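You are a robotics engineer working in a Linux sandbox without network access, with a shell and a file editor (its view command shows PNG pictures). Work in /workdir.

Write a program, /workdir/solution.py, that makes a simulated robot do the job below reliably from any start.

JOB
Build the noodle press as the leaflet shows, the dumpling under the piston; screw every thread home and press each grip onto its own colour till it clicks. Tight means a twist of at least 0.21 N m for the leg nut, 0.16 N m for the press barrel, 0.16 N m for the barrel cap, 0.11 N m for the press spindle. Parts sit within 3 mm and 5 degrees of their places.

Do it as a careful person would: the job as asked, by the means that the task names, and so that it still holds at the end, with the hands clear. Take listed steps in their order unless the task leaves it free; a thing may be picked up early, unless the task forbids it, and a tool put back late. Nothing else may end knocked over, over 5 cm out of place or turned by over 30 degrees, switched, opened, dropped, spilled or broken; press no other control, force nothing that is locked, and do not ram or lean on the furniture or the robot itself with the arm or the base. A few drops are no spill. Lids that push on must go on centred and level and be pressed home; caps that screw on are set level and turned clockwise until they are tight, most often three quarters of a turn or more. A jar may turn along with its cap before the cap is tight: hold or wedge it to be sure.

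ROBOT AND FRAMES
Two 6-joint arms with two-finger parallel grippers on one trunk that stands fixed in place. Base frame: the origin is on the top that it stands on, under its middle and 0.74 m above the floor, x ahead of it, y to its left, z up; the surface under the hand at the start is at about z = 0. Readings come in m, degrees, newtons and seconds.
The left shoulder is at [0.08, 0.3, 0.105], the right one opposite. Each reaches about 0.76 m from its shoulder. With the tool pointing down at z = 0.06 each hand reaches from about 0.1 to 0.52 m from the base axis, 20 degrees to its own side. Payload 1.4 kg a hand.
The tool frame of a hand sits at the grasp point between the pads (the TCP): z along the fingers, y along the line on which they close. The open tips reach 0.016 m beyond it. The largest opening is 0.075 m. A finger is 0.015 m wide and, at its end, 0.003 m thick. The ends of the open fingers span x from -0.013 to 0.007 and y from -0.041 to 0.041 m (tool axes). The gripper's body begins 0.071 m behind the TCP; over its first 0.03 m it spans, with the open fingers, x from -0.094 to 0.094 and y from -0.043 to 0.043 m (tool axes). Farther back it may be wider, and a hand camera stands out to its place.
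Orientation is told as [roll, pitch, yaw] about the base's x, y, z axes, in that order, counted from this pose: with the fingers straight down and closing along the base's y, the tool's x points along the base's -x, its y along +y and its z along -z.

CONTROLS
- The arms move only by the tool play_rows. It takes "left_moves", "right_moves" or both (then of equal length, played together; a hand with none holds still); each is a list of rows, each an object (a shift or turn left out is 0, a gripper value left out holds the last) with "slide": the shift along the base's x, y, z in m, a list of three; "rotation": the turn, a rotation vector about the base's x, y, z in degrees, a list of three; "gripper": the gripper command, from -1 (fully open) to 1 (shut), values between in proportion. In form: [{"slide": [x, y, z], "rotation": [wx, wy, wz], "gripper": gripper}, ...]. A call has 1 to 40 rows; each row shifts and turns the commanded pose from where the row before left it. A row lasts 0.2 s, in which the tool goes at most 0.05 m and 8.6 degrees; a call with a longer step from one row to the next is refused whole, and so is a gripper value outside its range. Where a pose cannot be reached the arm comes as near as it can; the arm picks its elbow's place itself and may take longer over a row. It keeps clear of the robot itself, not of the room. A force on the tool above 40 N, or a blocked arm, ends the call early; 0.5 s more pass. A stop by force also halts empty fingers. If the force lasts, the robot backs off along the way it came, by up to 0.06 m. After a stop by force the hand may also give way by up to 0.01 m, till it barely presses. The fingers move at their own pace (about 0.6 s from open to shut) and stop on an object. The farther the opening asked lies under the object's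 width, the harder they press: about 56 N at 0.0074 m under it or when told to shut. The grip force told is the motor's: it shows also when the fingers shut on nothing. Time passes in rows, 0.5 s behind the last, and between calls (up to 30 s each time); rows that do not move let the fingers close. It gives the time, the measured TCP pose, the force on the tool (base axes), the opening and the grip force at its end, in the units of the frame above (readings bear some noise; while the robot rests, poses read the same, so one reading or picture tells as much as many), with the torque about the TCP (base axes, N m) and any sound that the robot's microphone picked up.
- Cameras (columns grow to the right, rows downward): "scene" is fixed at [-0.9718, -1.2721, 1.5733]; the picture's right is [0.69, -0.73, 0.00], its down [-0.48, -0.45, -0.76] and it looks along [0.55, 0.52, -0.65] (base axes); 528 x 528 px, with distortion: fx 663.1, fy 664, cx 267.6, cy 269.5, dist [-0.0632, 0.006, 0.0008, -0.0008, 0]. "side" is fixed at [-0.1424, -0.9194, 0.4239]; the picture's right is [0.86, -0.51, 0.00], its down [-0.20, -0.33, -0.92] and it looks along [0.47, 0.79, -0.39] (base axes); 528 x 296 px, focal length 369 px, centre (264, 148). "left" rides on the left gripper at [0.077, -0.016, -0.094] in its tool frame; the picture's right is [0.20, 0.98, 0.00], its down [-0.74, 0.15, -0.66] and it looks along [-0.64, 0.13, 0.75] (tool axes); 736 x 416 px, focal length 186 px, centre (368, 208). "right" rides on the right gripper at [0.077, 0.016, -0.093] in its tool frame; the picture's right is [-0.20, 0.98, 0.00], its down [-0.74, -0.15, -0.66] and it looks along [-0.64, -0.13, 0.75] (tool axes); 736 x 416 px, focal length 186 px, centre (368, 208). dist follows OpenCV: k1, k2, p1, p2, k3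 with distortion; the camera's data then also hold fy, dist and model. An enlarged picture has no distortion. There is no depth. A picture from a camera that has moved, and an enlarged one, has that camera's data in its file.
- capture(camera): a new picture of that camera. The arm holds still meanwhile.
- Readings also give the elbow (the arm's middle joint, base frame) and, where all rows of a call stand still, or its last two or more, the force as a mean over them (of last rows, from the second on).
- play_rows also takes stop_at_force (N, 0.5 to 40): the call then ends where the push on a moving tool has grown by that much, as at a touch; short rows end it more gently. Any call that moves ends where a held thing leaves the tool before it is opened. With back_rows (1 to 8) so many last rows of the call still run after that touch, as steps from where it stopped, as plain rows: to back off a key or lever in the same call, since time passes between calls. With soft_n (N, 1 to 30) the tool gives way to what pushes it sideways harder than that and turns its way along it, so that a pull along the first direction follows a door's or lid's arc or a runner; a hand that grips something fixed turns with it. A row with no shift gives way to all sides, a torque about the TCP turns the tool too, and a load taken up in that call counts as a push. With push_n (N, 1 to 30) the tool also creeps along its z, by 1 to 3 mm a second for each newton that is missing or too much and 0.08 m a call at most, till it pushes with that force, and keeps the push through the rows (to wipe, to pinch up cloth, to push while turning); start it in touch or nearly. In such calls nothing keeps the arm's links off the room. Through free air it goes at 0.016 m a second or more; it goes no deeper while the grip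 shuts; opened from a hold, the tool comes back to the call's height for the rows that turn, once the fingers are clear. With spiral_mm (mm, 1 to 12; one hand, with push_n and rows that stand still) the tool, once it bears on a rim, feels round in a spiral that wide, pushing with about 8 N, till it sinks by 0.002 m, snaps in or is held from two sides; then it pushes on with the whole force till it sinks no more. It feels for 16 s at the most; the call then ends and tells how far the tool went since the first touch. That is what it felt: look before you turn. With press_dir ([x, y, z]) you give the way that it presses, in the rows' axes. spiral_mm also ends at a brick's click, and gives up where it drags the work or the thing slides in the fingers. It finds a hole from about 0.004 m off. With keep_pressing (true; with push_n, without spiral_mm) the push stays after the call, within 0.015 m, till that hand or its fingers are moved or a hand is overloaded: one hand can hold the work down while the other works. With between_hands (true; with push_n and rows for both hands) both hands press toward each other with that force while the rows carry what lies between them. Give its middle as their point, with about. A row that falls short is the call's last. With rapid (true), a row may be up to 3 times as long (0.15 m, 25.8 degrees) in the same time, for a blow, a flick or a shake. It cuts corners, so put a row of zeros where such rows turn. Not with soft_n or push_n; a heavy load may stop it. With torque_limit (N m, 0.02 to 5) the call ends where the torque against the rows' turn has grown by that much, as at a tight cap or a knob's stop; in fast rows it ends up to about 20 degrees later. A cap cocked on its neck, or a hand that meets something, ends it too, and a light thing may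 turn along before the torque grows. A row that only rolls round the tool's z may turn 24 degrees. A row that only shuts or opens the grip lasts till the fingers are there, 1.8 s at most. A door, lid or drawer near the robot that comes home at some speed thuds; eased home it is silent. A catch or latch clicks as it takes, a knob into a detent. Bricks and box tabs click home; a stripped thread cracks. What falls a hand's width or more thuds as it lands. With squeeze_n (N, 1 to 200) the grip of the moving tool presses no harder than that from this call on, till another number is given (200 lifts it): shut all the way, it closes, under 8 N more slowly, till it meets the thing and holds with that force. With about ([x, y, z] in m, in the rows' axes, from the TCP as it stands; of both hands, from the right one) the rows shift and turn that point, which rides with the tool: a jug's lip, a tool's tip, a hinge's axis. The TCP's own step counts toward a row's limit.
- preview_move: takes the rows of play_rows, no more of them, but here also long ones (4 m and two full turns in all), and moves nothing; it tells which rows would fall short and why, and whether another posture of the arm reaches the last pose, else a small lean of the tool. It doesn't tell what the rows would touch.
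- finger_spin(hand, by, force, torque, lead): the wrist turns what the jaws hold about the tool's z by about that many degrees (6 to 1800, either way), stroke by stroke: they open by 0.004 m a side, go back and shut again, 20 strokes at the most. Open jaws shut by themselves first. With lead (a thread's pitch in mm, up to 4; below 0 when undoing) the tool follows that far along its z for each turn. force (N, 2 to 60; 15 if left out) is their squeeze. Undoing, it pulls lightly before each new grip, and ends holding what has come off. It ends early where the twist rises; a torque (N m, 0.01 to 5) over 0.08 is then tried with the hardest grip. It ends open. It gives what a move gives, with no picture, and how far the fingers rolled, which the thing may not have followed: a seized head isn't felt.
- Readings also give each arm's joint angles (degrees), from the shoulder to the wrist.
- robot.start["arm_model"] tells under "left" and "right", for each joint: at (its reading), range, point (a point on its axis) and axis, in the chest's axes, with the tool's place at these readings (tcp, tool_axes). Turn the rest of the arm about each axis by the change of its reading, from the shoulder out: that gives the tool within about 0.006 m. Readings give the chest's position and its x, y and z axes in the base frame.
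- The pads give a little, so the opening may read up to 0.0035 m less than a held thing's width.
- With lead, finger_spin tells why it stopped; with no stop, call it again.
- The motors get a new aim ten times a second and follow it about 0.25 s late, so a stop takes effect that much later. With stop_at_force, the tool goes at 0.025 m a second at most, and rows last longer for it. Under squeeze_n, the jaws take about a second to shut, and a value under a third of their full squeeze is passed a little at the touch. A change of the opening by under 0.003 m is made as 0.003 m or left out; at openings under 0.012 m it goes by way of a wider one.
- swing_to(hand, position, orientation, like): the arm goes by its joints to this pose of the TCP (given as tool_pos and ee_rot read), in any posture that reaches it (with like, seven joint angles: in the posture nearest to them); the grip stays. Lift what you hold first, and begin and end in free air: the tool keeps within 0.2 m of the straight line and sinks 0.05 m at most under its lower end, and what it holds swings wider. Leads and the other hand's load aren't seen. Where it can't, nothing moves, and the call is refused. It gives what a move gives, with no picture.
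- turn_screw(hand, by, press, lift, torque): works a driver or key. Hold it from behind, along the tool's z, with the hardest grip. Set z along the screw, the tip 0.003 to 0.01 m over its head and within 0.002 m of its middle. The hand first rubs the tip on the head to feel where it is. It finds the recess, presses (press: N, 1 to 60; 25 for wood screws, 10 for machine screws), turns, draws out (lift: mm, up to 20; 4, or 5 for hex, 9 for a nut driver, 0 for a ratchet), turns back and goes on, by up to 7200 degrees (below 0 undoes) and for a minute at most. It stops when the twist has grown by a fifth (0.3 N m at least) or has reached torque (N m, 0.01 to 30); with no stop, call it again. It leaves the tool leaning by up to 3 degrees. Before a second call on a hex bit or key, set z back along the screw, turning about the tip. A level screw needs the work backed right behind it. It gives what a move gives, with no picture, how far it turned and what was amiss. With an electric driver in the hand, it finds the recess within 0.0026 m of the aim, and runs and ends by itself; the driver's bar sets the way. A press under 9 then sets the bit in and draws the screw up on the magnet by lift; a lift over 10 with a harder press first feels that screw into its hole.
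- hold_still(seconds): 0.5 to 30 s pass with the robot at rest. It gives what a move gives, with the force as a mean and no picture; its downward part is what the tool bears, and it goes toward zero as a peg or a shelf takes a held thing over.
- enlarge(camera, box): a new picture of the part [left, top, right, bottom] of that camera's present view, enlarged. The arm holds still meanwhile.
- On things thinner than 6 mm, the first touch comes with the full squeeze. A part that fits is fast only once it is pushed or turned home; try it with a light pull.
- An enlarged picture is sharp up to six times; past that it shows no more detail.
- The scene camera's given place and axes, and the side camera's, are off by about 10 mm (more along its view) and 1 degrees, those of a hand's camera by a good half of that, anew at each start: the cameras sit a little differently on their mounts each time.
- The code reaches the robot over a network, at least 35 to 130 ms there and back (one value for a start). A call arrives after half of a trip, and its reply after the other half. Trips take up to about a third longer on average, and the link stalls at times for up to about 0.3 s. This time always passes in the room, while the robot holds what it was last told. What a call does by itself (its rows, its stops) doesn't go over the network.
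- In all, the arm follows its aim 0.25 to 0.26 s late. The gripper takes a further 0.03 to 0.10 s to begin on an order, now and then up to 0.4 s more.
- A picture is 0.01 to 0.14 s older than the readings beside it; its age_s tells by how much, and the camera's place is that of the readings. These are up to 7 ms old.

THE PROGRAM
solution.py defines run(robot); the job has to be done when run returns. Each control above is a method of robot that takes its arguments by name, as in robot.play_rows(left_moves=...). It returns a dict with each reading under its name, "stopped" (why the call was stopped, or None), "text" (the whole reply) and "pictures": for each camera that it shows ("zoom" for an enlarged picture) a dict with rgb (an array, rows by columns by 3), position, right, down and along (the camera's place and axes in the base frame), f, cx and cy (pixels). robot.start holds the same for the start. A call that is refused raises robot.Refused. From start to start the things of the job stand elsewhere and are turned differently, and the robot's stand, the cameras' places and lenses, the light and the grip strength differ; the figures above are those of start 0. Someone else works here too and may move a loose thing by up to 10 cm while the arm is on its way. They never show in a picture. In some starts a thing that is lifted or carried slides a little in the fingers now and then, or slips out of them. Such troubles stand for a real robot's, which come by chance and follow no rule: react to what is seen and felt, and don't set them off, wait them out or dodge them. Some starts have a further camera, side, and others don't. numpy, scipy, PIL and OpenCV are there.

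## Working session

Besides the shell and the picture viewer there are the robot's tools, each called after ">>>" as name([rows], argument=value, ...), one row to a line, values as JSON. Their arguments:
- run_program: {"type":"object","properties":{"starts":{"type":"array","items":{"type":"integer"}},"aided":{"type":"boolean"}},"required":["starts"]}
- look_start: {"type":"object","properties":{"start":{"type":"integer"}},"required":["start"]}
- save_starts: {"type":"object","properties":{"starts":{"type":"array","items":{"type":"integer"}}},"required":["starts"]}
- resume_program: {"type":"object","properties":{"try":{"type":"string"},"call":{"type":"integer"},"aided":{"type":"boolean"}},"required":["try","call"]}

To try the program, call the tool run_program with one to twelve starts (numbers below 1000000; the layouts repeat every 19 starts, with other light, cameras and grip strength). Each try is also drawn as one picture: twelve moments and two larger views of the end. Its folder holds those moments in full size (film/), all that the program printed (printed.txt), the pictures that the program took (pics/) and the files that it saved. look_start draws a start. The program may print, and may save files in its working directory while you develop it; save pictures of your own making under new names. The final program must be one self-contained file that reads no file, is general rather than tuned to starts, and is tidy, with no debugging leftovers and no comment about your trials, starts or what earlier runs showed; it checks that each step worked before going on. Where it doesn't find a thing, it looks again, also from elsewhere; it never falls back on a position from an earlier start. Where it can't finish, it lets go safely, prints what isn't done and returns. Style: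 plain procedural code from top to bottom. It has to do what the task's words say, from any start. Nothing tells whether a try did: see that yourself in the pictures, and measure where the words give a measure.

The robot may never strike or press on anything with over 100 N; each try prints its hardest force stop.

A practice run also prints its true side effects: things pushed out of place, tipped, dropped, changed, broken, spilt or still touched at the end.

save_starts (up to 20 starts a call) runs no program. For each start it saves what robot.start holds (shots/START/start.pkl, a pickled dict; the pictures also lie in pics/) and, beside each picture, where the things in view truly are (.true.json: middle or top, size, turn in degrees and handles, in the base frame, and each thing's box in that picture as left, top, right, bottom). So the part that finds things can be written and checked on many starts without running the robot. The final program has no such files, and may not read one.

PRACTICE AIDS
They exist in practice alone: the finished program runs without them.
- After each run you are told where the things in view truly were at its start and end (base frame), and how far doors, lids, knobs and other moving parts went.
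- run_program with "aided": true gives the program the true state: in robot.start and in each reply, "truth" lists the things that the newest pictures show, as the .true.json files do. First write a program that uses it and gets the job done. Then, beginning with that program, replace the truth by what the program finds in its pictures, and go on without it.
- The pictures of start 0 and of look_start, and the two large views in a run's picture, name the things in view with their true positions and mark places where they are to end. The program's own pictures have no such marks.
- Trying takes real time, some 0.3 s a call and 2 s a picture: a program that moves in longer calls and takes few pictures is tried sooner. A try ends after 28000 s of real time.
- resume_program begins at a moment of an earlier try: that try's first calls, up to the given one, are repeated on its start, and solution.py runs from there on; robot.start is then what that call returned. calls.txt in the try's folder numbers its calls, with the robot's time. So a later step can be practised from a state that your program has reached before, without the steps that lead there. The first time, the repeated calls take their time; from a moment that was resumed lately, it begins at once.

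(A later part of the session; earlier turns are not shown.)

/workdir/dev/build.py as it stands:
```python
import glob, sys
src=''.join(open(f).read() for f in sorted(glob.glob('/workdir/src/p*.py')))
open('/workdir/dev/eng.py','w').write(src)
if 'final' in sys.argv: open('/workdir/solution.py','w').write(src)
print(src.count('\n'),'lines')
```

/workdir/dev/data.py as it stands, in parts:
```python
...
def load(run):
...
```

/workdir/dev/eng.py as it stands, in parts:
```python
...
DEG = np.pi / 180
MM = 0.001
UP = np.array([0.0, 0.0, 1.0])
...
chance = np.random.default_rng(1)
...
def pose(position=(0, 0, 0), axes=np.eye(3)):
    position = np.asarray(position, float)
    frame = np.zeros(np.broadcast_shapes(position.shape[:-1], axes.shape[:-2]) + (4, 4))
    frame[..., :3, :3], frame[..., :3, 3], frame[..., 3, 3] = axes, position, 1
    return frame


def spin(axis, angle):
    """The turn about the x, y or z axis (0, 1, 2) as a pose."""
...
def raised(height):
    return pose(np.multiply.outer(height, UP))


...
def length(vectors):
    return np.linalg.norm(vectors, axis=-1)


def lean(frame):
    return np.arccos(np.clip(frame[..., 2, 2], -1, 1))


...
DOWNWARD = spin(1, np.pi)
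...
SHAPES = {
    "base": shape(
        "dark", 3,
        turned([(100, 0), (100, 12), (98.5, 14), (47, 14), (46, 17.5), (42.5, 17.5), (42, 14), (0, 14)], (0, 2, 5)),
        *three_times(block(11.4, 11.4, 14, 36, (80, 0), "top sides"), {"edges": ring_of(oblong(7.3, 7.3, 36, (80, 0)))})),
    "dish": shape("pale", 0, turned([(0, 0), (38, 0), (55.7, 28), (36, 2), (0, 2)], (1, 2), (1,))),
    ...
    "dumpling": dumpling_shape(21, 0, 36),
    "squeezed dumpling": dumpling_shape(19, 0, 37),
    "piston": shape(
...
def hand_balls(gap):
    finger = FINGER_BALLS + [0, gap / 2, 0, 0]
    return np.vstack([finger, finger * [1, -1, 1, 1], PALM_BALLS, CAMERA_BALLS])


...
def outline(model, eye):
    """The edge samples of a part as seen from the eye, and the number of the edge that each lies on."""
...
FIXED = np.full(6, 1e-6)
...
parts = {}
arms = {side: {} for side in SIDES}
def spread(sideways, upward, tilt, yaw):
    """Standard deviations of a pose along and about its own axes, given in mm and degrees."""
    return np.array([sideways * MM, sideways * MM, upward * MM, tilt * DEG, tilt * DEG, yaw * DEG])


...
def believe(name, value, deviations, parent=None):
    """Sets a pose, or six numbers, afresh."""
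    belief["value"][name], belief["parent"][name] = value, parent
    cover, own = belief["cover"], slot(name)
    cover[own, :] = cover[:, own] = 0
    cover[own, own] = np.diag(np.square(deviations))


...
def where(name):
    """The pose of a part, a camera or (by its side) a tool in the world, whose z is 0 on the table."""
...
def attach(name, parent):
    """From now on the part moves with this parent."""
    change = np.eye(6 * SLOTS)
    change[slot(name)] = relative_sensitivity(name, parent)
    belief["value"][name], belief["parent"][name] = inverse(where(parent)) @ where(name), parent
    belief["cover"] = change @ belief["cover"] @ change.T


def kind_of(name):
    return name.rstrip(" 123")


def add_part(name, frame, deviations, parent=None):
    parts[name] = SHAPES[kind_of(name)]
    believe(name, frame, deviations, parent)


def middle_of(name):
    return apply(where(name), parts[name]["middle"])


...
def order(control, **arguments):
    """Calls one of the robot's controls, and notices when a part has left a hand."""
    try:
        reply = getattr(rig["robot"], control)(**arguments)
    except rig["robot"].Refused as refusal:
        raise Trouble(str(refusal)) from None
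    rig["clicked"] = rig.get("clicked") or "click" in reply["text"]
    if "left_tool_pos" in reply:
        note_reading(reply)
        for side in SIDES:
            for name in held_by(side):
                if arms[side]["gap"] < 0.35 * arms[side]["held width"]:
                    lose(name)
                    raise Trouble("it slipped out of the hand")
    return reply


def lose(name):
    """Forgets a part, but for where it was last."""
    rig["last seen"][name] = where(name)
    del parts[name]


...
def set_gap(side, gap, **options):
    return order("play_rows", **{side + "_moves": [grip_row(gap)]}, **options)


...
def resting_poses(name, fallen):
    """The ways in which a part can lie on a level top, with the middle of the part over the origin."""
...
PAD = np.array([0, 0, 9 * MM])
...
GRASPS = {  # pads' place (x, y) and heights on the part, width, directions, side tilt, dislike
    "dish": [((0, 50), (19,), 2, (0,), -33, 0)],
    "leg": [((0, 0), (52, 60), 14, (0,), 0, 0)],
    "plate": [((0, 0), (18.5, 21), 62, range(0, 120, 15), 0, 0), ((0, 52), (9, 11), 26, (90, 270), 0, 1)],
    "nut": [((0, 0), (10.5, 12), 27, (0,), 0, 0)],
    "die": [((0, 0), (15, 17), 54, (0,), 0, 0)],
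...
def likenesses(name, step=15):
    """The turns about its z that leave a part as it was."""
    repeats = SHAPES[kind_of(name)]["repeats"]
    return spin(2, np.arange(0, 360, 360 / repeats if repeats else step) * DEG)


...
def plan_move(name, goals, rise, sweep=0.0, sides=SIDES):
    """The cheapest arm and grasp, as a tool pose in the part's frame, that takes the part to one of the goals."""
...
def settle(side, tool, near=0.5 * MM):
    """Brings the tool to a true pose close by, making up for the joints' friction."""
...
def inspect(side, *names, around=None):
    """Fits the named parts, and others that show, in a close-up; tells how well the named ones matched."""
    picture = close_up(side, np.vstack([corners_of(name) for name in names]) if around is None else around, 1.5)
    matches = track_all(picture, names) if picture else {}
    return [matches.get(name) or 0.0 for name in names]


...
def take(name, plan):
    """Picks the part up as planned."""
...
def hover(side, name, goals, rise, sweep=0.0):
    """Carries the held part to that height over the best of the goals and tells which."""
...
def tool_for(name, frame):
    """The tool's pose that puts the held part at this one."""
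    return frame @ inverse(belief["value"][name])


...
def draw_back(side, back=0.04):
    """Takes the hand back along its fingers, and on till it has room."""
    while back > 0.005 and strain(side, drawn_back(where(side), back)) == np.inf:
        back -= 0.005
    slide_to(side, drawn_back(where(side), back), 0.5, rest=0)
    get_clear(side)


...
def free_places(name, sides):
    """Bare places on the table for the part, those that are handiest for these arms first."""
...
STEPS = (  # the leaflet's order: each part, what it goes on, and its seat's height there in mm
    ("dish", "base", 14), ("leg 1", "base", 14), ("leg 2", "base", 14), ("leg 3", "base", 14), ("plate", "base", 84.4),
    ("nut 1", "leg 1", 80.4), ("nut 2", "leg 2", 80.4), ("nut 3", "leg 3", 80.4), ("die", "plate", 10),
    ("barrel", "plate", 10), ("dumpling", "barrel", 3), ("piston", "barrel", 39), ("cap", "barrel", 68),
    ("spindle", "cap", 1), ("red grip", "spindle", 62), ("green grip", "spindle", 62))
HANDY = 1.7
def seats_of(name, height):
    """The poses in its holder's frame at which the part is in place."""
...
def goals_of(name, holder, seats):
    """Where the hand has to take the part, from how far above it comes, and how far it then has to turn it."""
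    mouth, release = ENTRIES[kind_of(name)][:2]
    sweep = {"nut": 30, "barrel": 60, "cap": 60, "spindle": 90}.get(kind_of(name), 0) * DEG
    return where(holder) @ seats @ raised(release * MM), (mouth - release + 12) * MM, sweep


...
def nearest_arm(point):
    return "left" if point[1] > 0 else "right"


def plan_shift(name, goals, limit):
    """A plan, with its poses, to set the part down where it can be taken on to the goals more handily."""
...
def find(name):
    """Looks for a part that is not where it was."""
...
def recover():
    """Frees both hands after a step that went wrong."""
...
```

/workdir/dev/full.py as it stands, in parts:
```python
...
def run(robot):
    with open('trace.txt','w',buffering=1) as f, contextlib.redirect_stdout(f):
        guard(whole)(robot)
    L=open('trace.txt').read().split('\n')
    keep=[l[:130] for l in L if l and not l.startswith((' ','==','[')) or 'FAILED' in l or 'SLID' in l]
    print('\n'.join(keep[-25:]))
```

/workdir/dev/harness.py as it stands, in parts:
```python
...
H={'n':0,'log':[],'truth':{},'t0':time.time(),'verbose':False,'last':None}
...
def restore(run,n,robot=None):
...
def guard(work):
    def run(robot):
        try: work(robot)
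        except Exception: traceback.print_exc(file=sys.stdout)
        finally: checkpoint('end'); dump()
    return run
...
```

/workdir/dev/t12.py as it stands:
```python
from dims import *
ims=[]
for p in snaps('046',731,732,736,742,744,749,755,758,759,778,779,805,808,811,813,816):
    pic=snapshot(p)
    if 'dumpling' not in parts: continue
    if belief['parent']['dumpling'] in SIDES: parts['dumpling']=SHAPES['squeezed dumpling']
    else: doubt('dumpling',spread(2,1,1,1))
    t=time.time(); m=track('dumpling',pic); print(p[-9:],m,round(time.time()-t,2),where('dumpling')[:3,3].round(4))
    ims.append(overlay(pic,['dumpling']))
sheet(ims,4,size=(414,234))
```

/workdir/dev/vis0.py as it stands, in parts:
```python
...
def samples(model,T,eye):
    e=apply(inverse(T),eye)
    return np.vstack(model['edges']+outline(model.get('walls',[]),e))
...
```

View /workdir/pics/a.png

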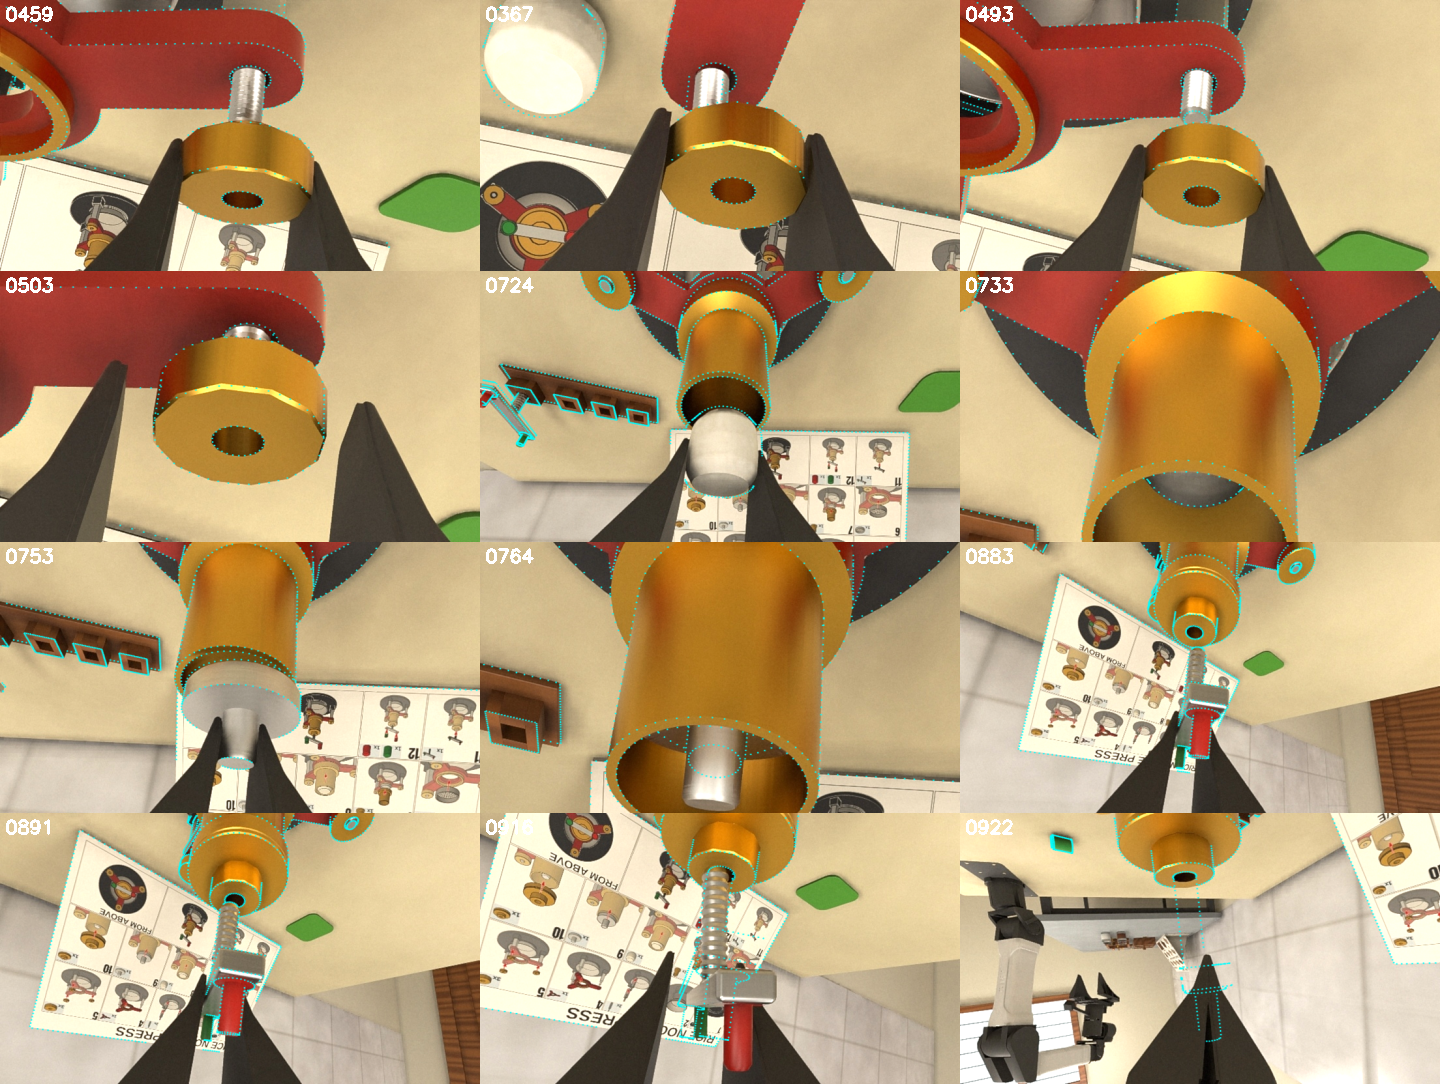

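```bash
cd /workdir; cat > dev/ed.py <<'E'
def sub(path,a,b,count=1):
    path='/workdir/src/'+path if '/' not in path else path
    import glob; path=glob.glob(path+'*')[0]
    s=open(path).read(); assert a in s,(path,a); open(path,'w').write(s.replace(a,b,count))
E
PYTHONPATH=dev python - <<'E'
from ed import sub
sub('p4','''        shown &= (pixels @ sides[:, :2].T + sides[:, 2]).max(axis=1) > -0.005 * np.ptp(pixels, axis=0).max()
''','''        outermost = (pixels @ sides[:, :2].T + sides[:, 2]).max(axis=1) > -0.005 * np.ptp(pixels, axis=0).max()
        shown &= outermost | (np.abs(samples[:, 2] - parts[name]["middle"][2]) > 17.9 * MM)
''')
sub('p2','"""Its edges are too soft to show, but for its outline."""','"""Its edges are too soft to show, but for its outline and its flat ends."""')
E
python dev/build.py; cd dev; python t12.py | cut -c1-16 | tr '\n' ' '; cd ..
cat > solution.py <<'E'
import sys; sys.path.insert(0,'/workdir/dev')
from traced import *
def T(): return [t for t in H['truth'] if 'dump' in t['name']][0]
def work(robot):
    restore('049',91,robot); H['show']=1; name='dumpling'
    place=free_places(name,['left'])[0]; print(place)
    for trial in range(12):
        try:
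            if name not in parts: eng.find(name)
            frames=pose(place+.062*UP)@likenesses(name)
            plan=plan_move(name,frames,.01,sides=['left']); side=plan['side']
            eng.take(name,plan)
            frame=frames[hover(side,name,frames,.01)]
            inspect(side,name); settle(side,tool_for(name,frame),.001); order('hold_still',seconds=.5)
            a=T(); R=where(side)[:3,:3]; ex=-R[:,0]*[1,1,0]; ex/=length(ex); ey=np.cross(UP,ex)
            attach(name,None); parts[name]=SHAPES[name]
            if trial%2==0: set_gap(side,.075,squeeze_n=200)
            else:
                set_gap(side,arms[side]['gap']+.012,squeeze_n=200)
            order('hold_still',seconds=.5)
            b=T(); d=np.array(b['centre'])-a['centre']
            print('DROP',trial%2,'before tilt',a['tilt'],'after tilt',b['tilt'],'dyaw',b['yaw']-a['yaw'],'shift out/side',round(d@ex*1000),round(d@ey*1000))
            draw_back(side)
            if b['tilt']<10 or b['tilt']>170: believe(name,pose((where(name)[:3,3]+d)*[1,1,0]),spread(2,.3,.3,1))
            else: lose(name)
        except Trouble as t: print(t); recover()
run=guard(work)
E
```

```text
2091 lines
s0731.pkl 0.7882 s0732.pkl 0.6583 s0736.pkl 0.7084 s0742.pkl 0.6195 s0744.pkl 0.8360 s0749.pkl 0.1592 s0755.pkl 0.5860 s0758.pkl 0.8026 s0759.pkl 0.4671 s0778.pkl 0.8349 s0779.pkl 0.3993 s0805.pkl 0.4872 s0808.pkl 0.4686 s0811.pkl 0.5664 s0813.pkl 0.4029 s0816.pkl 0.8367 
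```

>>> resume_program(try="049_start1", call=91, aided=true)

```text
start 1: the program ran to its end; ended at 380 s after 303 calls; force stops 0; side effects: none; picture: runs/050_start1/film.png
truly, at the start (base frame, m): press base middle [0.33, 0.227, 0.018], turned -90.0 degrees; noodle dish middle [0.086, 0.532, 0.014], turned 18.0 degrees; press leg middle [0.493, 0.078, 0.054], turned -106.0 degrees; press leg middle [0.48, 0.03, 0.054], turned -106.0 degrees; press leg middle [0.466, -0.018, 0.054], turned -106.0 degrees; press top plate middle [0.398, 0.486, 0.009], turned -20.0 degrees; noodle die middle [0.152, 0.097, 0.008], turned 25.0 degrees; rice dumpling middle [0.482, 0.177, 0.018], turned -75.0 degrees; press piston middle [0.252, -0.169, 0.015], turned -20.0 degrees; leg nut middle [0.405, -0.14, 0.007], turned 93.0 degrees; leg nut middle [0.183, -0.036, 0.007], turned 163.0 degrees; leg nut middle [0.302, 0.04, 0.007], turned -86.0 degrees; press barrel middle [0.322, 0.705, 0.039], turned -150.0 degrees; barrel cap middle [0.102, 0.003, 0.014], turned 93.0 degrees; press spindle middle [0.449, -0.076, 0.046], turned -16.0 degrees; red spindle grip middle [0.237, 0.378, 0.011], turned -88.0 degrees
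truly, at the end (base frame, m): press base middle [0.33, 0.227, 0.018], turned -90.0 degrees; noodle dish middle [0.088, 0.539, 0.014], turned 12.0 degrees; press leg middle [0.493, 0.078, 0.054], turned -106.0 degrees; press leg middle [0.48, 0.03, 0.054], turned -106.0 degrees; press leg middle [0.466, -0.018, 0.054], turned -106.0 degrees; press top plate middle [0.398, 0.486, 0.009], turned -20.0 degrees; noodle die middle [0.152, 0.097, 0.008], turned 25.0 degrees; rice dumpling middle [0.154, 0.503, 0.018], turned 127.0 degrees; press piston middle [0.252, -0.169, 0.015], turned -20.0 degrees; leg nut middle [0.405, -0.14, 0.007], turned 93.0 degrees; leg nut middle [0.183, -0.036, 0.007], turned 163.0 degrees; leg nut middle [0.302, 0.04, 0.007], turned -86.0 degrees; press barrel middle [0.322, 0.705, 0.039], turned -150.0 degrees; barrel cap middle [0.102, 0.003, 0.014], turned 93.0 degrees; press spindle middle [0.449, -0.076, 0.046], turned -16.0 degrees; red spindle grip middle [0.237, 0.378, 0.011], turned -88.0 degrees
2 ]
   [226] left hand out of reach, approached as far as the arm can: row 6 (row 6: the arm would meet the robot's body; short by 0.003 m and 3.0 degrees)
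   [228] left hand out of reach, approached as far as the arm can: row 1 (row 1: the arm would meet the robot's body; short by 0.003 m and 1.0 degrees)
   [229] left hand out of reach, approached as far as the arm can: row 1 (row 1: the arm would meet the robot's body; short by 0.003 m and 1.0 degrees)
   [230] left hand out of reach, approached as far as the arm can: row 1 (row 1: the arm would meet the robot's body; short by 0.003 m and 1.0 degrees)
DROP 0 before tilt 175 after tilt 0 dyaw 159.0 shift out/side 7 -95
   [234] left hand out of reach, approached as far as the arm can: row 1 (row 1: the arm would meet the robot's body; short by 0.01 m and 0.0 degrees)
[234 t222] take dumpling left cost 0.31 placing 0.27 tilt 8 [0.263 0.412 0.   ]
   [247 t235] SLID? dumpling 0.51 [-0.3 -1.6  1.2 -0.6 -2.8  0.5]
   [249 t237] SLID? dumpling 0.54 [-1.  -0.5  0.5  0.  -0.9  0.6]
DROP 1 before tilt 1 after tilt 0 dyaw 0.0 shift out/side -3 3
[257 t245] take dumpling left cost 0.31 placing 0.27 tilt 8 [0.196 0.481 0.   ]
   [271 t257] SLID? dumpling 0.51 [-0.7  0.1  2.4  1.1 -2.4  0.6]
   [273 t259] SLID? dumpling 0.50 [ 2.6  0.   0.1 -0.2 -4.2 -0.7]
   [275 t261] SLID? dumpling 0.55 [-0.3  0.1  1.6  1.8 -1.6  0.6]
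DROP 0 before tilt 2 after tilt 180 dyaw -149.0 shift out/side -29 58
[283 t268] take dumpling left cost 0.51 placing 0.27 tilt 8 [0.139 0.502 0.   ]
the fingers did not close on it
[299 t287] take dumpling left cost 0.48 placing 0.27 tilt 8 [0.139 0.503 0.   ]
   [313 t300] SLID? dumpling 0.55 [-4.1 -0.4  2.6 -1.8 -0.8 -0.9]
   [315 t303] SLID? dumpling 0.54 [-4.2  0.2  3.1 -0.4 -0.4  1.1]
DROP 0 before tilt 177 after tilt 0 dyaw 75.0 shift out/side -35 53
[322 t310] take dumpling left cost 0.56 placing 0.27 tilt 8 [0.139 0.498 0.   ]
   [337 t324] SLID? dumpling 0.51 [-3.3  0.8  0.4  0.4 -0.4 -0.2]
DROP 1 before tilt 2 after tilt 180 dyaw -132.0 shift out/side -75 47
[347 t335] take dumpling left cost 0.37 placing 0.27 tilt 8 [0.114 0.462 0.   ]
   [364 t349] SLID? dumpling 0.53 [ 0.9 -2.4  2.7  2.6 -1.1  1.1]
   [367 t352] SLID? dumpling 0.56 [-0.5 -2.5  2.5  1.5  0.8  0.4]
DROP 0 before tilt 178 after tilt 0 dyaw 155.0 shift out/side -30 60
[376 t361] take dumpling left cost 0.40 placing 0.27 tilt 8 [0.136 0.502 0.   ]
the fingers did not close on it
== [394] end  sim 380 real 272 (waiting 207)
```

```bash
cd /workdir; grep -a "DROP\|fingers did" runs/050*/printed.txt; python - <<'E'
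import pickle,numpy as np
L=pickle.load(open('/workdir/runs/050_start1/log.pkl','rb'))
for n,c,k,d in L:
    if c=='play_rows' and k.get('squeeze_n')==4.5: print(n,d['left_finger_gap'],d['left_finger_force'],end=' | ')
print()
for n,c,k,d in L:
    if 275<=n<=282 or 250<=n<=256: print(n,c,d.get('t'),d.get('left_finger_gap'),[(t['centre'],t['tilt'],t['yaw']) for t in d.get('truth',[]) if 'dump' in t['name']])
E
```

```text
DROP 0 before tilt 3 after tilt 180 dyaw -130.0 shift out/side -67 49
DROP 0 before tilt 179 after tilt 180 dyaw 0.0 shift out/side 4 0
DROP 1 before tilt 179 after tilt 94 dyaw -28.0 shift out/side -29 23
DROP 0 before tilt 175 after tilt 0 dyaw 159.0 shift out/side 7 -95
DROP 1 before tilt 1 after tilt 0 dyaw 0.0 shift out/side -3 3
DROP 0 before tilt 2 after tilt 180 dyaw -149.0 shift out/side -29 58
the fingers did not close on it
DROP 0 before tilt 177 after tilt 0 dyaw 75.0 shift out/side -35 53
DROP 1 before tilt 2 after tilt 180 dyaw -132.0 shift out/side -75 47
DROP 0 before tilt 178 after tilt 0 dyaw 155.0 shift out/side -30 60
the fingers did not close on it
102 0.0379 2.3 | 150 0.0355 6.7 | 177 0.0352 8.1 | 215 0.0368 4.2 | 246 0.0366 3.7 | 270 0.036 6.3 | 297 0.0438 5.5 | 310 0.037 5.4 | 334 0.0367 4.9 | 360 0.0373 12.4 | 392 0.0458 4.3 | 
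250 play_rows 238.9 0.0365 [([0.215, 0.486, 0.091], 1, 140.0)]
251 enlarge None None [([0.214, 0.485, 0.091], 1, 139.0)]
252 play_rows 240.2 0.0365 [([0.209, 0.479, 0.083], 2, 139.0)]
253 play_rows 241.0 0.0365 [([0.213, 0.483, 0.08], 1, 139.0)]
254 hold_still 242.1 0.0365 [([0.213, 0.484, 0.079], 1, 139.0)]
255 play_rows 243.1 0.0485 [([0.209, 0.484, 0.018], 0, 139.0)]
256 hold_still 244.2 0.0485 [([0.209, 0.484, 0.018], 0, 139.0)]
275 enlarge None None [([0.215, 0.484, 0.09], 1, 138.0)]
276 play_rows 262.2 0.0358 [([0.21, 0.48, 0.082], 2, 138.0)]
277 play_rows 263.0 0.0358 [([0.214, 0.484, 0.079], 2, 139.0)]
278 hold_still 264.1 0.0358 [([0.214, 0.485, 0.079], 2, 138.0)]
279 play_rows 265.1 0.0748 [([0.153, 0.506, 0.018], 180, -11.0)]
280 hold_still 266.2 0.0748 [([0.153, 0.506, 0.018], 180, -11.0)]
281 play_rows 267.4 0.0748 [([0.153, 0.506, 0.018], 180, -11.0)]
282 play_rows 268.5 0.0598 [([0.153, 0.506, 0.018], 180, -11.0)]
```

```bash
cd /workdir; cat > solution.py <<'E'
import sys; sys.path.insert(0,'/workdir/dev')
from traced import *
import contextlib
def T(): return [t for t in H['truth'] if 'dump' in t['name']][0]
V={}
def gf(side): return '%.1f/%.1f'%(arms[side]['gap']/MM,arms[side]['grip'])
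def grip(side,name,plan):
    v=V['v']
    if v in 'ab': set_gap(side,.038,squeeze_n=200)
    elif v=='c': set_gap(side,0,squeeze_n=2)
    else: set_gap(side,0,squeeze_n=3.5)
    V['log']=[gf(side)]
    order('hold_still',seconds=.5); V['log'].append(gf(side))
    attach(name,side); parts[name]=SHAPES['squeezed dumpling']; arms[side]['held width']=.036
eng.grip_part=grip
def work(robot):
    restore('049',91,robot); name='dumpling'; out=[]
    place=np.array([.24,.46,0])
    for trial in range(24):
        v=V['v']='abcd'[trial%4]
        try:
            if name not in parts: eng.find(name)
            frames=pose(place+.062*UP)@likenesses(name)
            plan=plan_move(name,frames,.01,sides=['left']); side=plan['side']
            eng.take(name,plan)
            frame=frames[hover(side,name,frames,.01)]
            inspect(side,name); settle(side,tool_for(name,frame),.002); order('hold_still',seconds=.5); V['log'].append(gf(side))
            R=where(side)[:3,:3]; ex=-R[:,0]*[1,1,0]; ex/=length(ex); ey=np.cross(UP,ex)
            attach(name,None); parts[name]=SHAPES[name]; a=T()
            if v=='b': set_gap(side,.041); V['log'].append(gf(side)+' z%.0f'%(1000*(T()['centre'][2]-a['centre'][2])))
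            if v=='d':
                for s in (2,1): set_gap(side,0,squeeze_n=s); order('hold_still',seconds=1); V['log'].append(gf(side)+' z%.0f'%(1000*(T()['centre'][2]-a['centre'][2])))
            set_gap(side,.055,**({} if v=='d' else {'squeeze_n':200})); V['log'].append(gf(side))
            order('hold_still',seconds=.5)
            b=T(); d=np.array(b['centre'])-a['centre']
            out.append('%s tilt %d>%d dyaw %d shift %d %d  %s'%(v,a['tilt'],b['tilt'],b['yaw']-a['yaw'],round(d@ex*1000),round(d@ey*1000),' '.join(V['log']))); print(out[-1])
            draw_back(side)
            if b['tilt']<10 or b['tilt']>170: believe(name,pose((where(name)[:3,3]+d)*[1,1,0]),spread(2,.3,.3,1))
            else: lose(name)
        except Trouble as t: print(t); recover()
        finally: V['out']=out
def run(robot):
    with open('trace.txt','w',buffering=1) as f, contextlib.redirect_stdout(f): guard(work)(robot)
    print('\n'.join(sorted(V['out'])))
E
```

```text
(no output)
```

>>> resume_program(try="049_start1", call=91, aided=true)

```text
start 1: the program ran to its end; ended at 132 s after 47 calls; force stops 0; side effects: none; picture: runs/051_start1/film.png
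truly, at the start (base frame, m): press base middle [0.33, 0.227, 0.018], turned -90.0 degrees; noodle dish middle [0.086, 0.532, 0.014], turned 18.0 degrees; press leg middle [0.493, 0.078, 0.054], turned -106.0 degrees; press leg middle [0.48, 0.03, 0.054], turned -106.0 degrees; press leg middle [0.466, -0.018, 0.054], turned -106.0 degrees; press top plate middle [0.398, 0.486, 0.009], turned -20.0 degrees; noodle die middle [0.152, 0.097, 0.008], turned 25.0 degrees; rice dumpling middle [0.482, 0.177, 0.018], turned -75.0 degrees; press piston middle [0.252, -0.169, 0.015], turned -20.0 degrees; leg nut middle [0.405, -0.14, 0.007], turned 93.0 degrees; leg nut middle [0.183, -0.036, 0.007], turned 163.0 degrees; leg nut middle [0.302, 0.04, 0.007], turned -86.0 degrees; press barrel middle [0.322, 0.705, 0.039], turned -150.0 degrees; barrel cap middle [0.102, 0.003, 0.014], turned 93.0 degrees; press spindle middle [0.449, -0.076, 0.046], turned -16.0 degrees; red spindle grip middle [0.237, 0.378, 0.011], turned -88.0 degrees
truly, at the end (base frame, m): press base middle [0.33, 0.227, 0.018], turned -90.0 degrees; noodle dish middle [0.086, 0.532, 0.014], turned 18.0 degrees; press leg middle [0.493, 0.078, 0.054], turned -106.0 degrees; press leg middle [0.48, 0.03, 0.054], turned -106.0 degrees; press leg middle [0.466, -0.018, 0.054], turned -106.0 degrees; press top plate middle [0.398, 0.486, 0.009], turned -20.0 degrees; noodle die middle [0.152, 0.097, 0.008], turned 25.0 degrees; rice dumpling middle [0.231, 0.442, 0.021], turned -42.0 degrees; press piston middle [0.252, -0.169, 0.015], turned -20.0 degrees; leg nut middle [0.405, -0.14, 0.007], turned 93.0 degrees; leg nut middle [0.183, -0.036, 0.007], turned 163.0 degrees; leg nut middle [0.302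, 0.04, 0.007], turned -86.0 degrees; press barrel middle [0.322, 0.705, 0.039], turned -150.0 degrees; barrel cap middle [0.102, 0.003, 0.014], turned 93.0 degrees; press spindle middle [0.449, -0.076, 0.046], turned -16.0 degrees; red spindle grip middle [0.237, 0.378, 0.011], turned -88.0 degrees
a tilt 1>86 dyaw -25 shift -30 -1  38.3/1.9 38.4/2.8 38.3/2.4 55.3/0.1
```

```bash
cd /workdir; tail -22 runs/051*/trace.txt | cut -c1-200
```

```text
[91 t90] take dumpling left cost 0.52 placing 0.26 tilt 8 [ 0.471  0.171 -0.   ]
a tilt 1>86 dyaw -25 shift -30 -1  38.3/1.9 38.4/2.8 38.3/2.4 55.3/0.1
[111 t113] find dumpling
[138 t131] found dumpling [0.228 0.452 0.02 ] lean 86 [([0.231, 0.442], -42.0, 86, -0.009)]
Traceback (most recent call last):
  File "/workdir/dev/harness.py", line 57, in run
    try: work(robot)
         ~~~~^^^^^^^
  File "solution.py", line 24, in work
    plan=plan_move(name,frames,.01,sides=['left']); side=plan['side']
                                                         ~~~~^^^^^^^^
TypeError: 'NoneType' object is not subscriptable
== [138] end  sim 131 real 40 (waiting 33)
```

```bash
cd /workdir
PYTHONPATH=dev python - <<'E'
from ed import sub
sub('p6','''    model = SHAPES[kind_of(name)]
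    tips = [90] if "grip" in name else [0]
    if fallen and name not in ("base", "rack"):
        tips = [0, 180] if name in ("plate", "dish") else [90] if name == "spindle" else [0, 90, 180]
    poses = []
    for tip in tips:
''','''    model, poses = SHAPES[kind_of(name)], []
    for tip in TIPS.get(kind_of(name), (0,))[:None if fallen else 1]:
''')
sub('p6','''period = 360 if tip == 90 else''','''period = 360 if tip % 180 else''')
sub('p6','''for yaw in (0, np.pi) if tip == 90 or name == "rack" else (0,):''','''for yaw in (0, np.pi) if tip % 180 or name == "rack" else (0,):''')
sub('p6','''FIRST_LOOKS =''','''TIPS = {  # by how many degrees a part is tipped as it usually rests on the table, and as it may after a fall
    "dish": (0, 180), "leg": (90,), "plate": (0, 180), "nut": (0, 90, 180), "die": (0, 90, 180), "barrel": (0, 98, 180),
    "dumpling": (0, 90), "piston": (0, 90, 129), "cap": (0, 90, 138, 180), "spindle": (90,),
    "red grip": (90, 0, 180), "green grip": (90, 0, 180)}
FIRST_LOOKS =''')
sub('p7','''

def grasps_of(entries, liked_tilt=0):''','''GIRTHS = {  # the heights and widths at which a part that is tipped over can be held from any side
    "leg": ((52, 14),), "nut": ((9, 27),), "die": ((7.5, 54),), "barrel": ((48, 55),), "dumpling": ((18, 42),),
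    "piston": ((5, 48), (22, 16)), "cap": ((6.5, 62), (20, 31)), "spindle": ((28, 12),),
    "red grip": ((16, 20.6),), "green grip": ((16, 20.6),)}


def grasps_of(entries):''')
sub('p7','''    tilts = np.arange(-30, 70, 7.5) + liked_tilt
''','''    tilts = np.arange(-30, 70, 7.5)
''')
sub('p7','np.abs(tilts - liked_tilt) / 60)','np.abs(tilts) / 60)')
sub('p7','''    "spindle": [((0, 0), (56,), 16, (0, 180), 0, 0)],
    "red grip": [((0, 0), (17,), 20.4, (0,), 0, 0)],
    "green grip": [((0, 0), (17,), 20.4, (0,), 0, 0)],
''','''    "spindle": [((0, 0), (56,), 16, (0, 180), 0, 0)],
''')
sub('p7','''def likenesses(name, step=15):
    """The turns about its z that leave a part as it was."""
    repeats = SHAPES[kind_of(name)]["repeats"]
    return spin(2, np.arange(0, 360, 360 / repeats if repeats else step) * DEG)
''','''def grasps_all_round(name):
    """The same for a part that is tipped over."""
    tools, widths, dislikes = [], [], []
    tilts = np.arange(-180, 180, 7.5)
    for height, width in GIRTHS[kind_of(name)]:
        for yaw in (90, 270) if name == "spindle" else (0,):
            for shy in (0, 2.5, 5):
                tools.append(raised(height * MM) @ spin(2, yaw * DEG) @ spin(1, -tilts * DEG) @ raised(shy * MM) @ DOWNWARD @ pose(-PAD))
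                widths.append(np.full(len(tilts), width * MM))
                dislikes.append(shy / 8 + np.abs(tilts - 60) / 120)
    return np.concatenate(tools), np.concatenate(widths), np.concatenate(dislikes)


def likenesses(name):
    """The turns that leave a part as it was."""
    turns = spin(2, np.arange(0, 360, 360 / (SHAPES[kind_of(name)]["repeats"] or 24)) * DEG)
    return np.concatenate([turns, turns @ raised(36 * MM) @ DOWNWARD]) if name == "dumpling" else turns
''')
sub('p7','''    return np.where(room > 1.5 * DEG, cost''','''    lowest = (tools[..., 2, :3] @ BULK[:, :3].T + tools[..., 2, 3:] - BULK[:, 3]).min(axis=-1)
    return np.where((room > 1.5 * DEG) & (lowest > -3 * MM), cost''')
sub('p7','''OPENING = 14 * MM
''','''OPENING = 14 * MM
BULK = hand_balls(0.02)[::2]
''')
sub('p7','''    grasps, widths, dislikes = grasps_of(GRASPS[kind_of(name)], 60 if "grip" in name else 0)
''','''    upright = lean(where(name) @ likenesses(name)).min() < 25 * DEG and lean(goals).min() < 25 * DEG
    all_round = kind_of(name) in GIRTHS and not (upright and kind_of(name) in GRASPS)
    grasps, widths, dislikes = grasps_all_round(name) if all_round else grasps_of(GRASPS[kind_of(name)])
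''')
sub('pa','''    places = free_places(name, [nearest_arm(middle_of(name)), nearest_arm(middle_of("base"))])
    rests = resting_poses(name, False)
    for number, place in enumerate(places[:40:2]):
        frame = pose(place) @ rests[chance.integers(len(rests))][1]
''','''    places = free_places(name, [nearest_arm(middle_of(name)), nearest_arm(middle_of("base"))])
    fallen = lean(where(name) @ likenesses(name)).min() > 25 * DEG
    usual = [frame for _, frame in resting_poses(name, False)]
    lying = [raised(3 * MM) @ frame for tip, frame in resting_poses(name, fallen) if 80 < tip < 100]
    for number, place in enumerate(places[:60:2]):
        rests = lying if lying and number % 3 else usual
        frame = pose(place) @ rests[chance.integers(len(rests))]
''')
sub('pa','''    return raised(height * MM) @ likenesses("nut" if name == "spindle" else name)''','''    return raised(height * MM) @ likenesses("nut" if name in ("spindle", "dumpling") else name)''')
E
python dev/build.py; cd dev; cat > t13.py <<'E'
from harness import *
restore('049',91); eng.order=lambda *a,**k: {'text':''}; eng.set_gap=lambda *a,**k: None
import time
def test(name,tip,upto):
    restore('049',upto); holder,h=[s[1:] for s in STEPS if s[0]==name][0]
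    res=[]
    for k in range(4):
        rs=[f for t,f in resting_poses(name,True) if t==tip]; f=pose([.2,.45,0])@spin(2,k*1.6)@rs[0]
        add_part(name,f,FIXED); t=time.time()
        G=goals_of(name,holder,seats_of(name,h)); p=plan_move(name,*G); s=None
        if p is None or p['placing']>HANDY: s,fr=plan_shift(name,G,p['placing']-.7 if p else np.inf)
        res.append('%s%s %.0fs'%('D%.1f/%.0f'%(p['placing'],lean(p['grasp']@DOWNWARD)/DEG) if p else '-', ' S%.0f'%(lean(fr[0])/DEG) if s else '',time.time()-t))
    print(name,tip,' | '.join(res),flush=True)
for a in [('leg 1',90,126),('nut 1',90,264),('nut 1',180,264),('die',90,614),('die',180,614),('barrel',98,650),('barrel',180,650),('dumpling',90,704),('piston',90,733),('piston',129,733),('cap',90,764),('cap',138,764),('cap',180,764),('spindle',90,862)]: test(*a)
E
timeout 570 python t13.py
```

```text
2113 lines
leg 1 90 D1.4/68 0s | D0.9/60 0s | D0.9/60 0s | D0.9/60 0s
nut 1 90 D0.3/60 0s | D0.3/60 0s | D0.3/60 0s | D0.3/60 0s
nut 1 180 - 11s | - 11s | - 10s | - 11s
die 90 D1.3/53 0s | D1.8/68 9s | D1.8/60 9s | D1.6/53 0s
die 180 - S90 3s | - S90 2s | - S90 3s | - S90 1s
barrel 98 D0.5/60 0s | D0.8/68 0s | D0.8/68 0s | D0.5/60 0s
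barrel 180 - S98 1s | - S98 3s | - S98 3s | - S98 1s
dumpling 90 D0.6/105 0s | D0.6/75 0s | D0.6/75 0s | D0.6/105 0s
piston 90 D0.1/60 0s | D0.2/68 0s | D0.2/68 0s | D0.1/60 0s
piston 129 D1.9/90 S90 2s | D2.6/90 S90 3s | D2.6/90 S90 2s | D1.9/90 S90 2s
cap 90 D0.7/53 0s | D0.7/60 0s | D0.7/60 0s | D0.6/45 0s
cap 138 - S90 2s | - S90 4s | - S90 2s | - S90 2s
cap 180 - S90 3s | - S90 3s | - S90 2s | - S90 2s
spindle 90 - S90 3s | D2.6/75 7s | D2.6/75 7s | - S90 3s
```

```bash
cd /workdir && wc -l src/*.py && ls dev runs | head -120
```

```text
   154 src/p1_arm.py
   226 src/p2_shapes.py
   164 src/p3_belief.py
   236 src/p4_sight.py
   257 src/p5_motion.py
   390 src/p6_finding.py
   283 src/p7_handling.py
    83 src/p8_fitting.py
   140 src/p9_screwing.py
   180 src/pa_job.py
  2113 total
dev:
__pycache__
b005.pkl
ba.py
ba2.pkl
ba2.py
build.py
cal0.pkl
cal0.py
cams0.pkl
carve.py
data.py
dbg.py
dims.py
ed.py
eng.py
full.py
guardfit.py
harness.py
kerr.py
kerr2.py
kerr3.py
kin.py
kin0.py
lag.py
layouts.py
lg.py
look1.py
look2.py
look3.py
models0.py
mv0.py
replay.py
sh.py
src_bak_0710
steps.py
t1.py
t10.py
t11.py
t12.py
t13.py
t2.py
t3.py
t4.py
t5.py
t6.py
t7.py
t8.py
t9.py
traced.py
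vis0.py

runs:
002_start0
003_start11
004_start0
005_start0
006_start0
007_start0
008_start0
008_start1
008_start8
009_start1
009_start8
010_start0
010_start1
010_start8
011_start0
012_start0
013_start0
014_start0
015_start0
016_start0
017_start0
018_start0
019_start0
020_start0
021_start0
022_start0
023_start0
024_start0
025_start0
026_start0
027_start0
028_start0
029_start0
030_start0
031_start0
032_start0
033_start0
034_start0
035_start0
036_start0
037_start0
038_start0
039_start0
040_start0
041_start0
042_start0
043_start0
044_start0
045_start0
046_start0
047_start0
048_start0
049_start1
050_start1
051_start1
```

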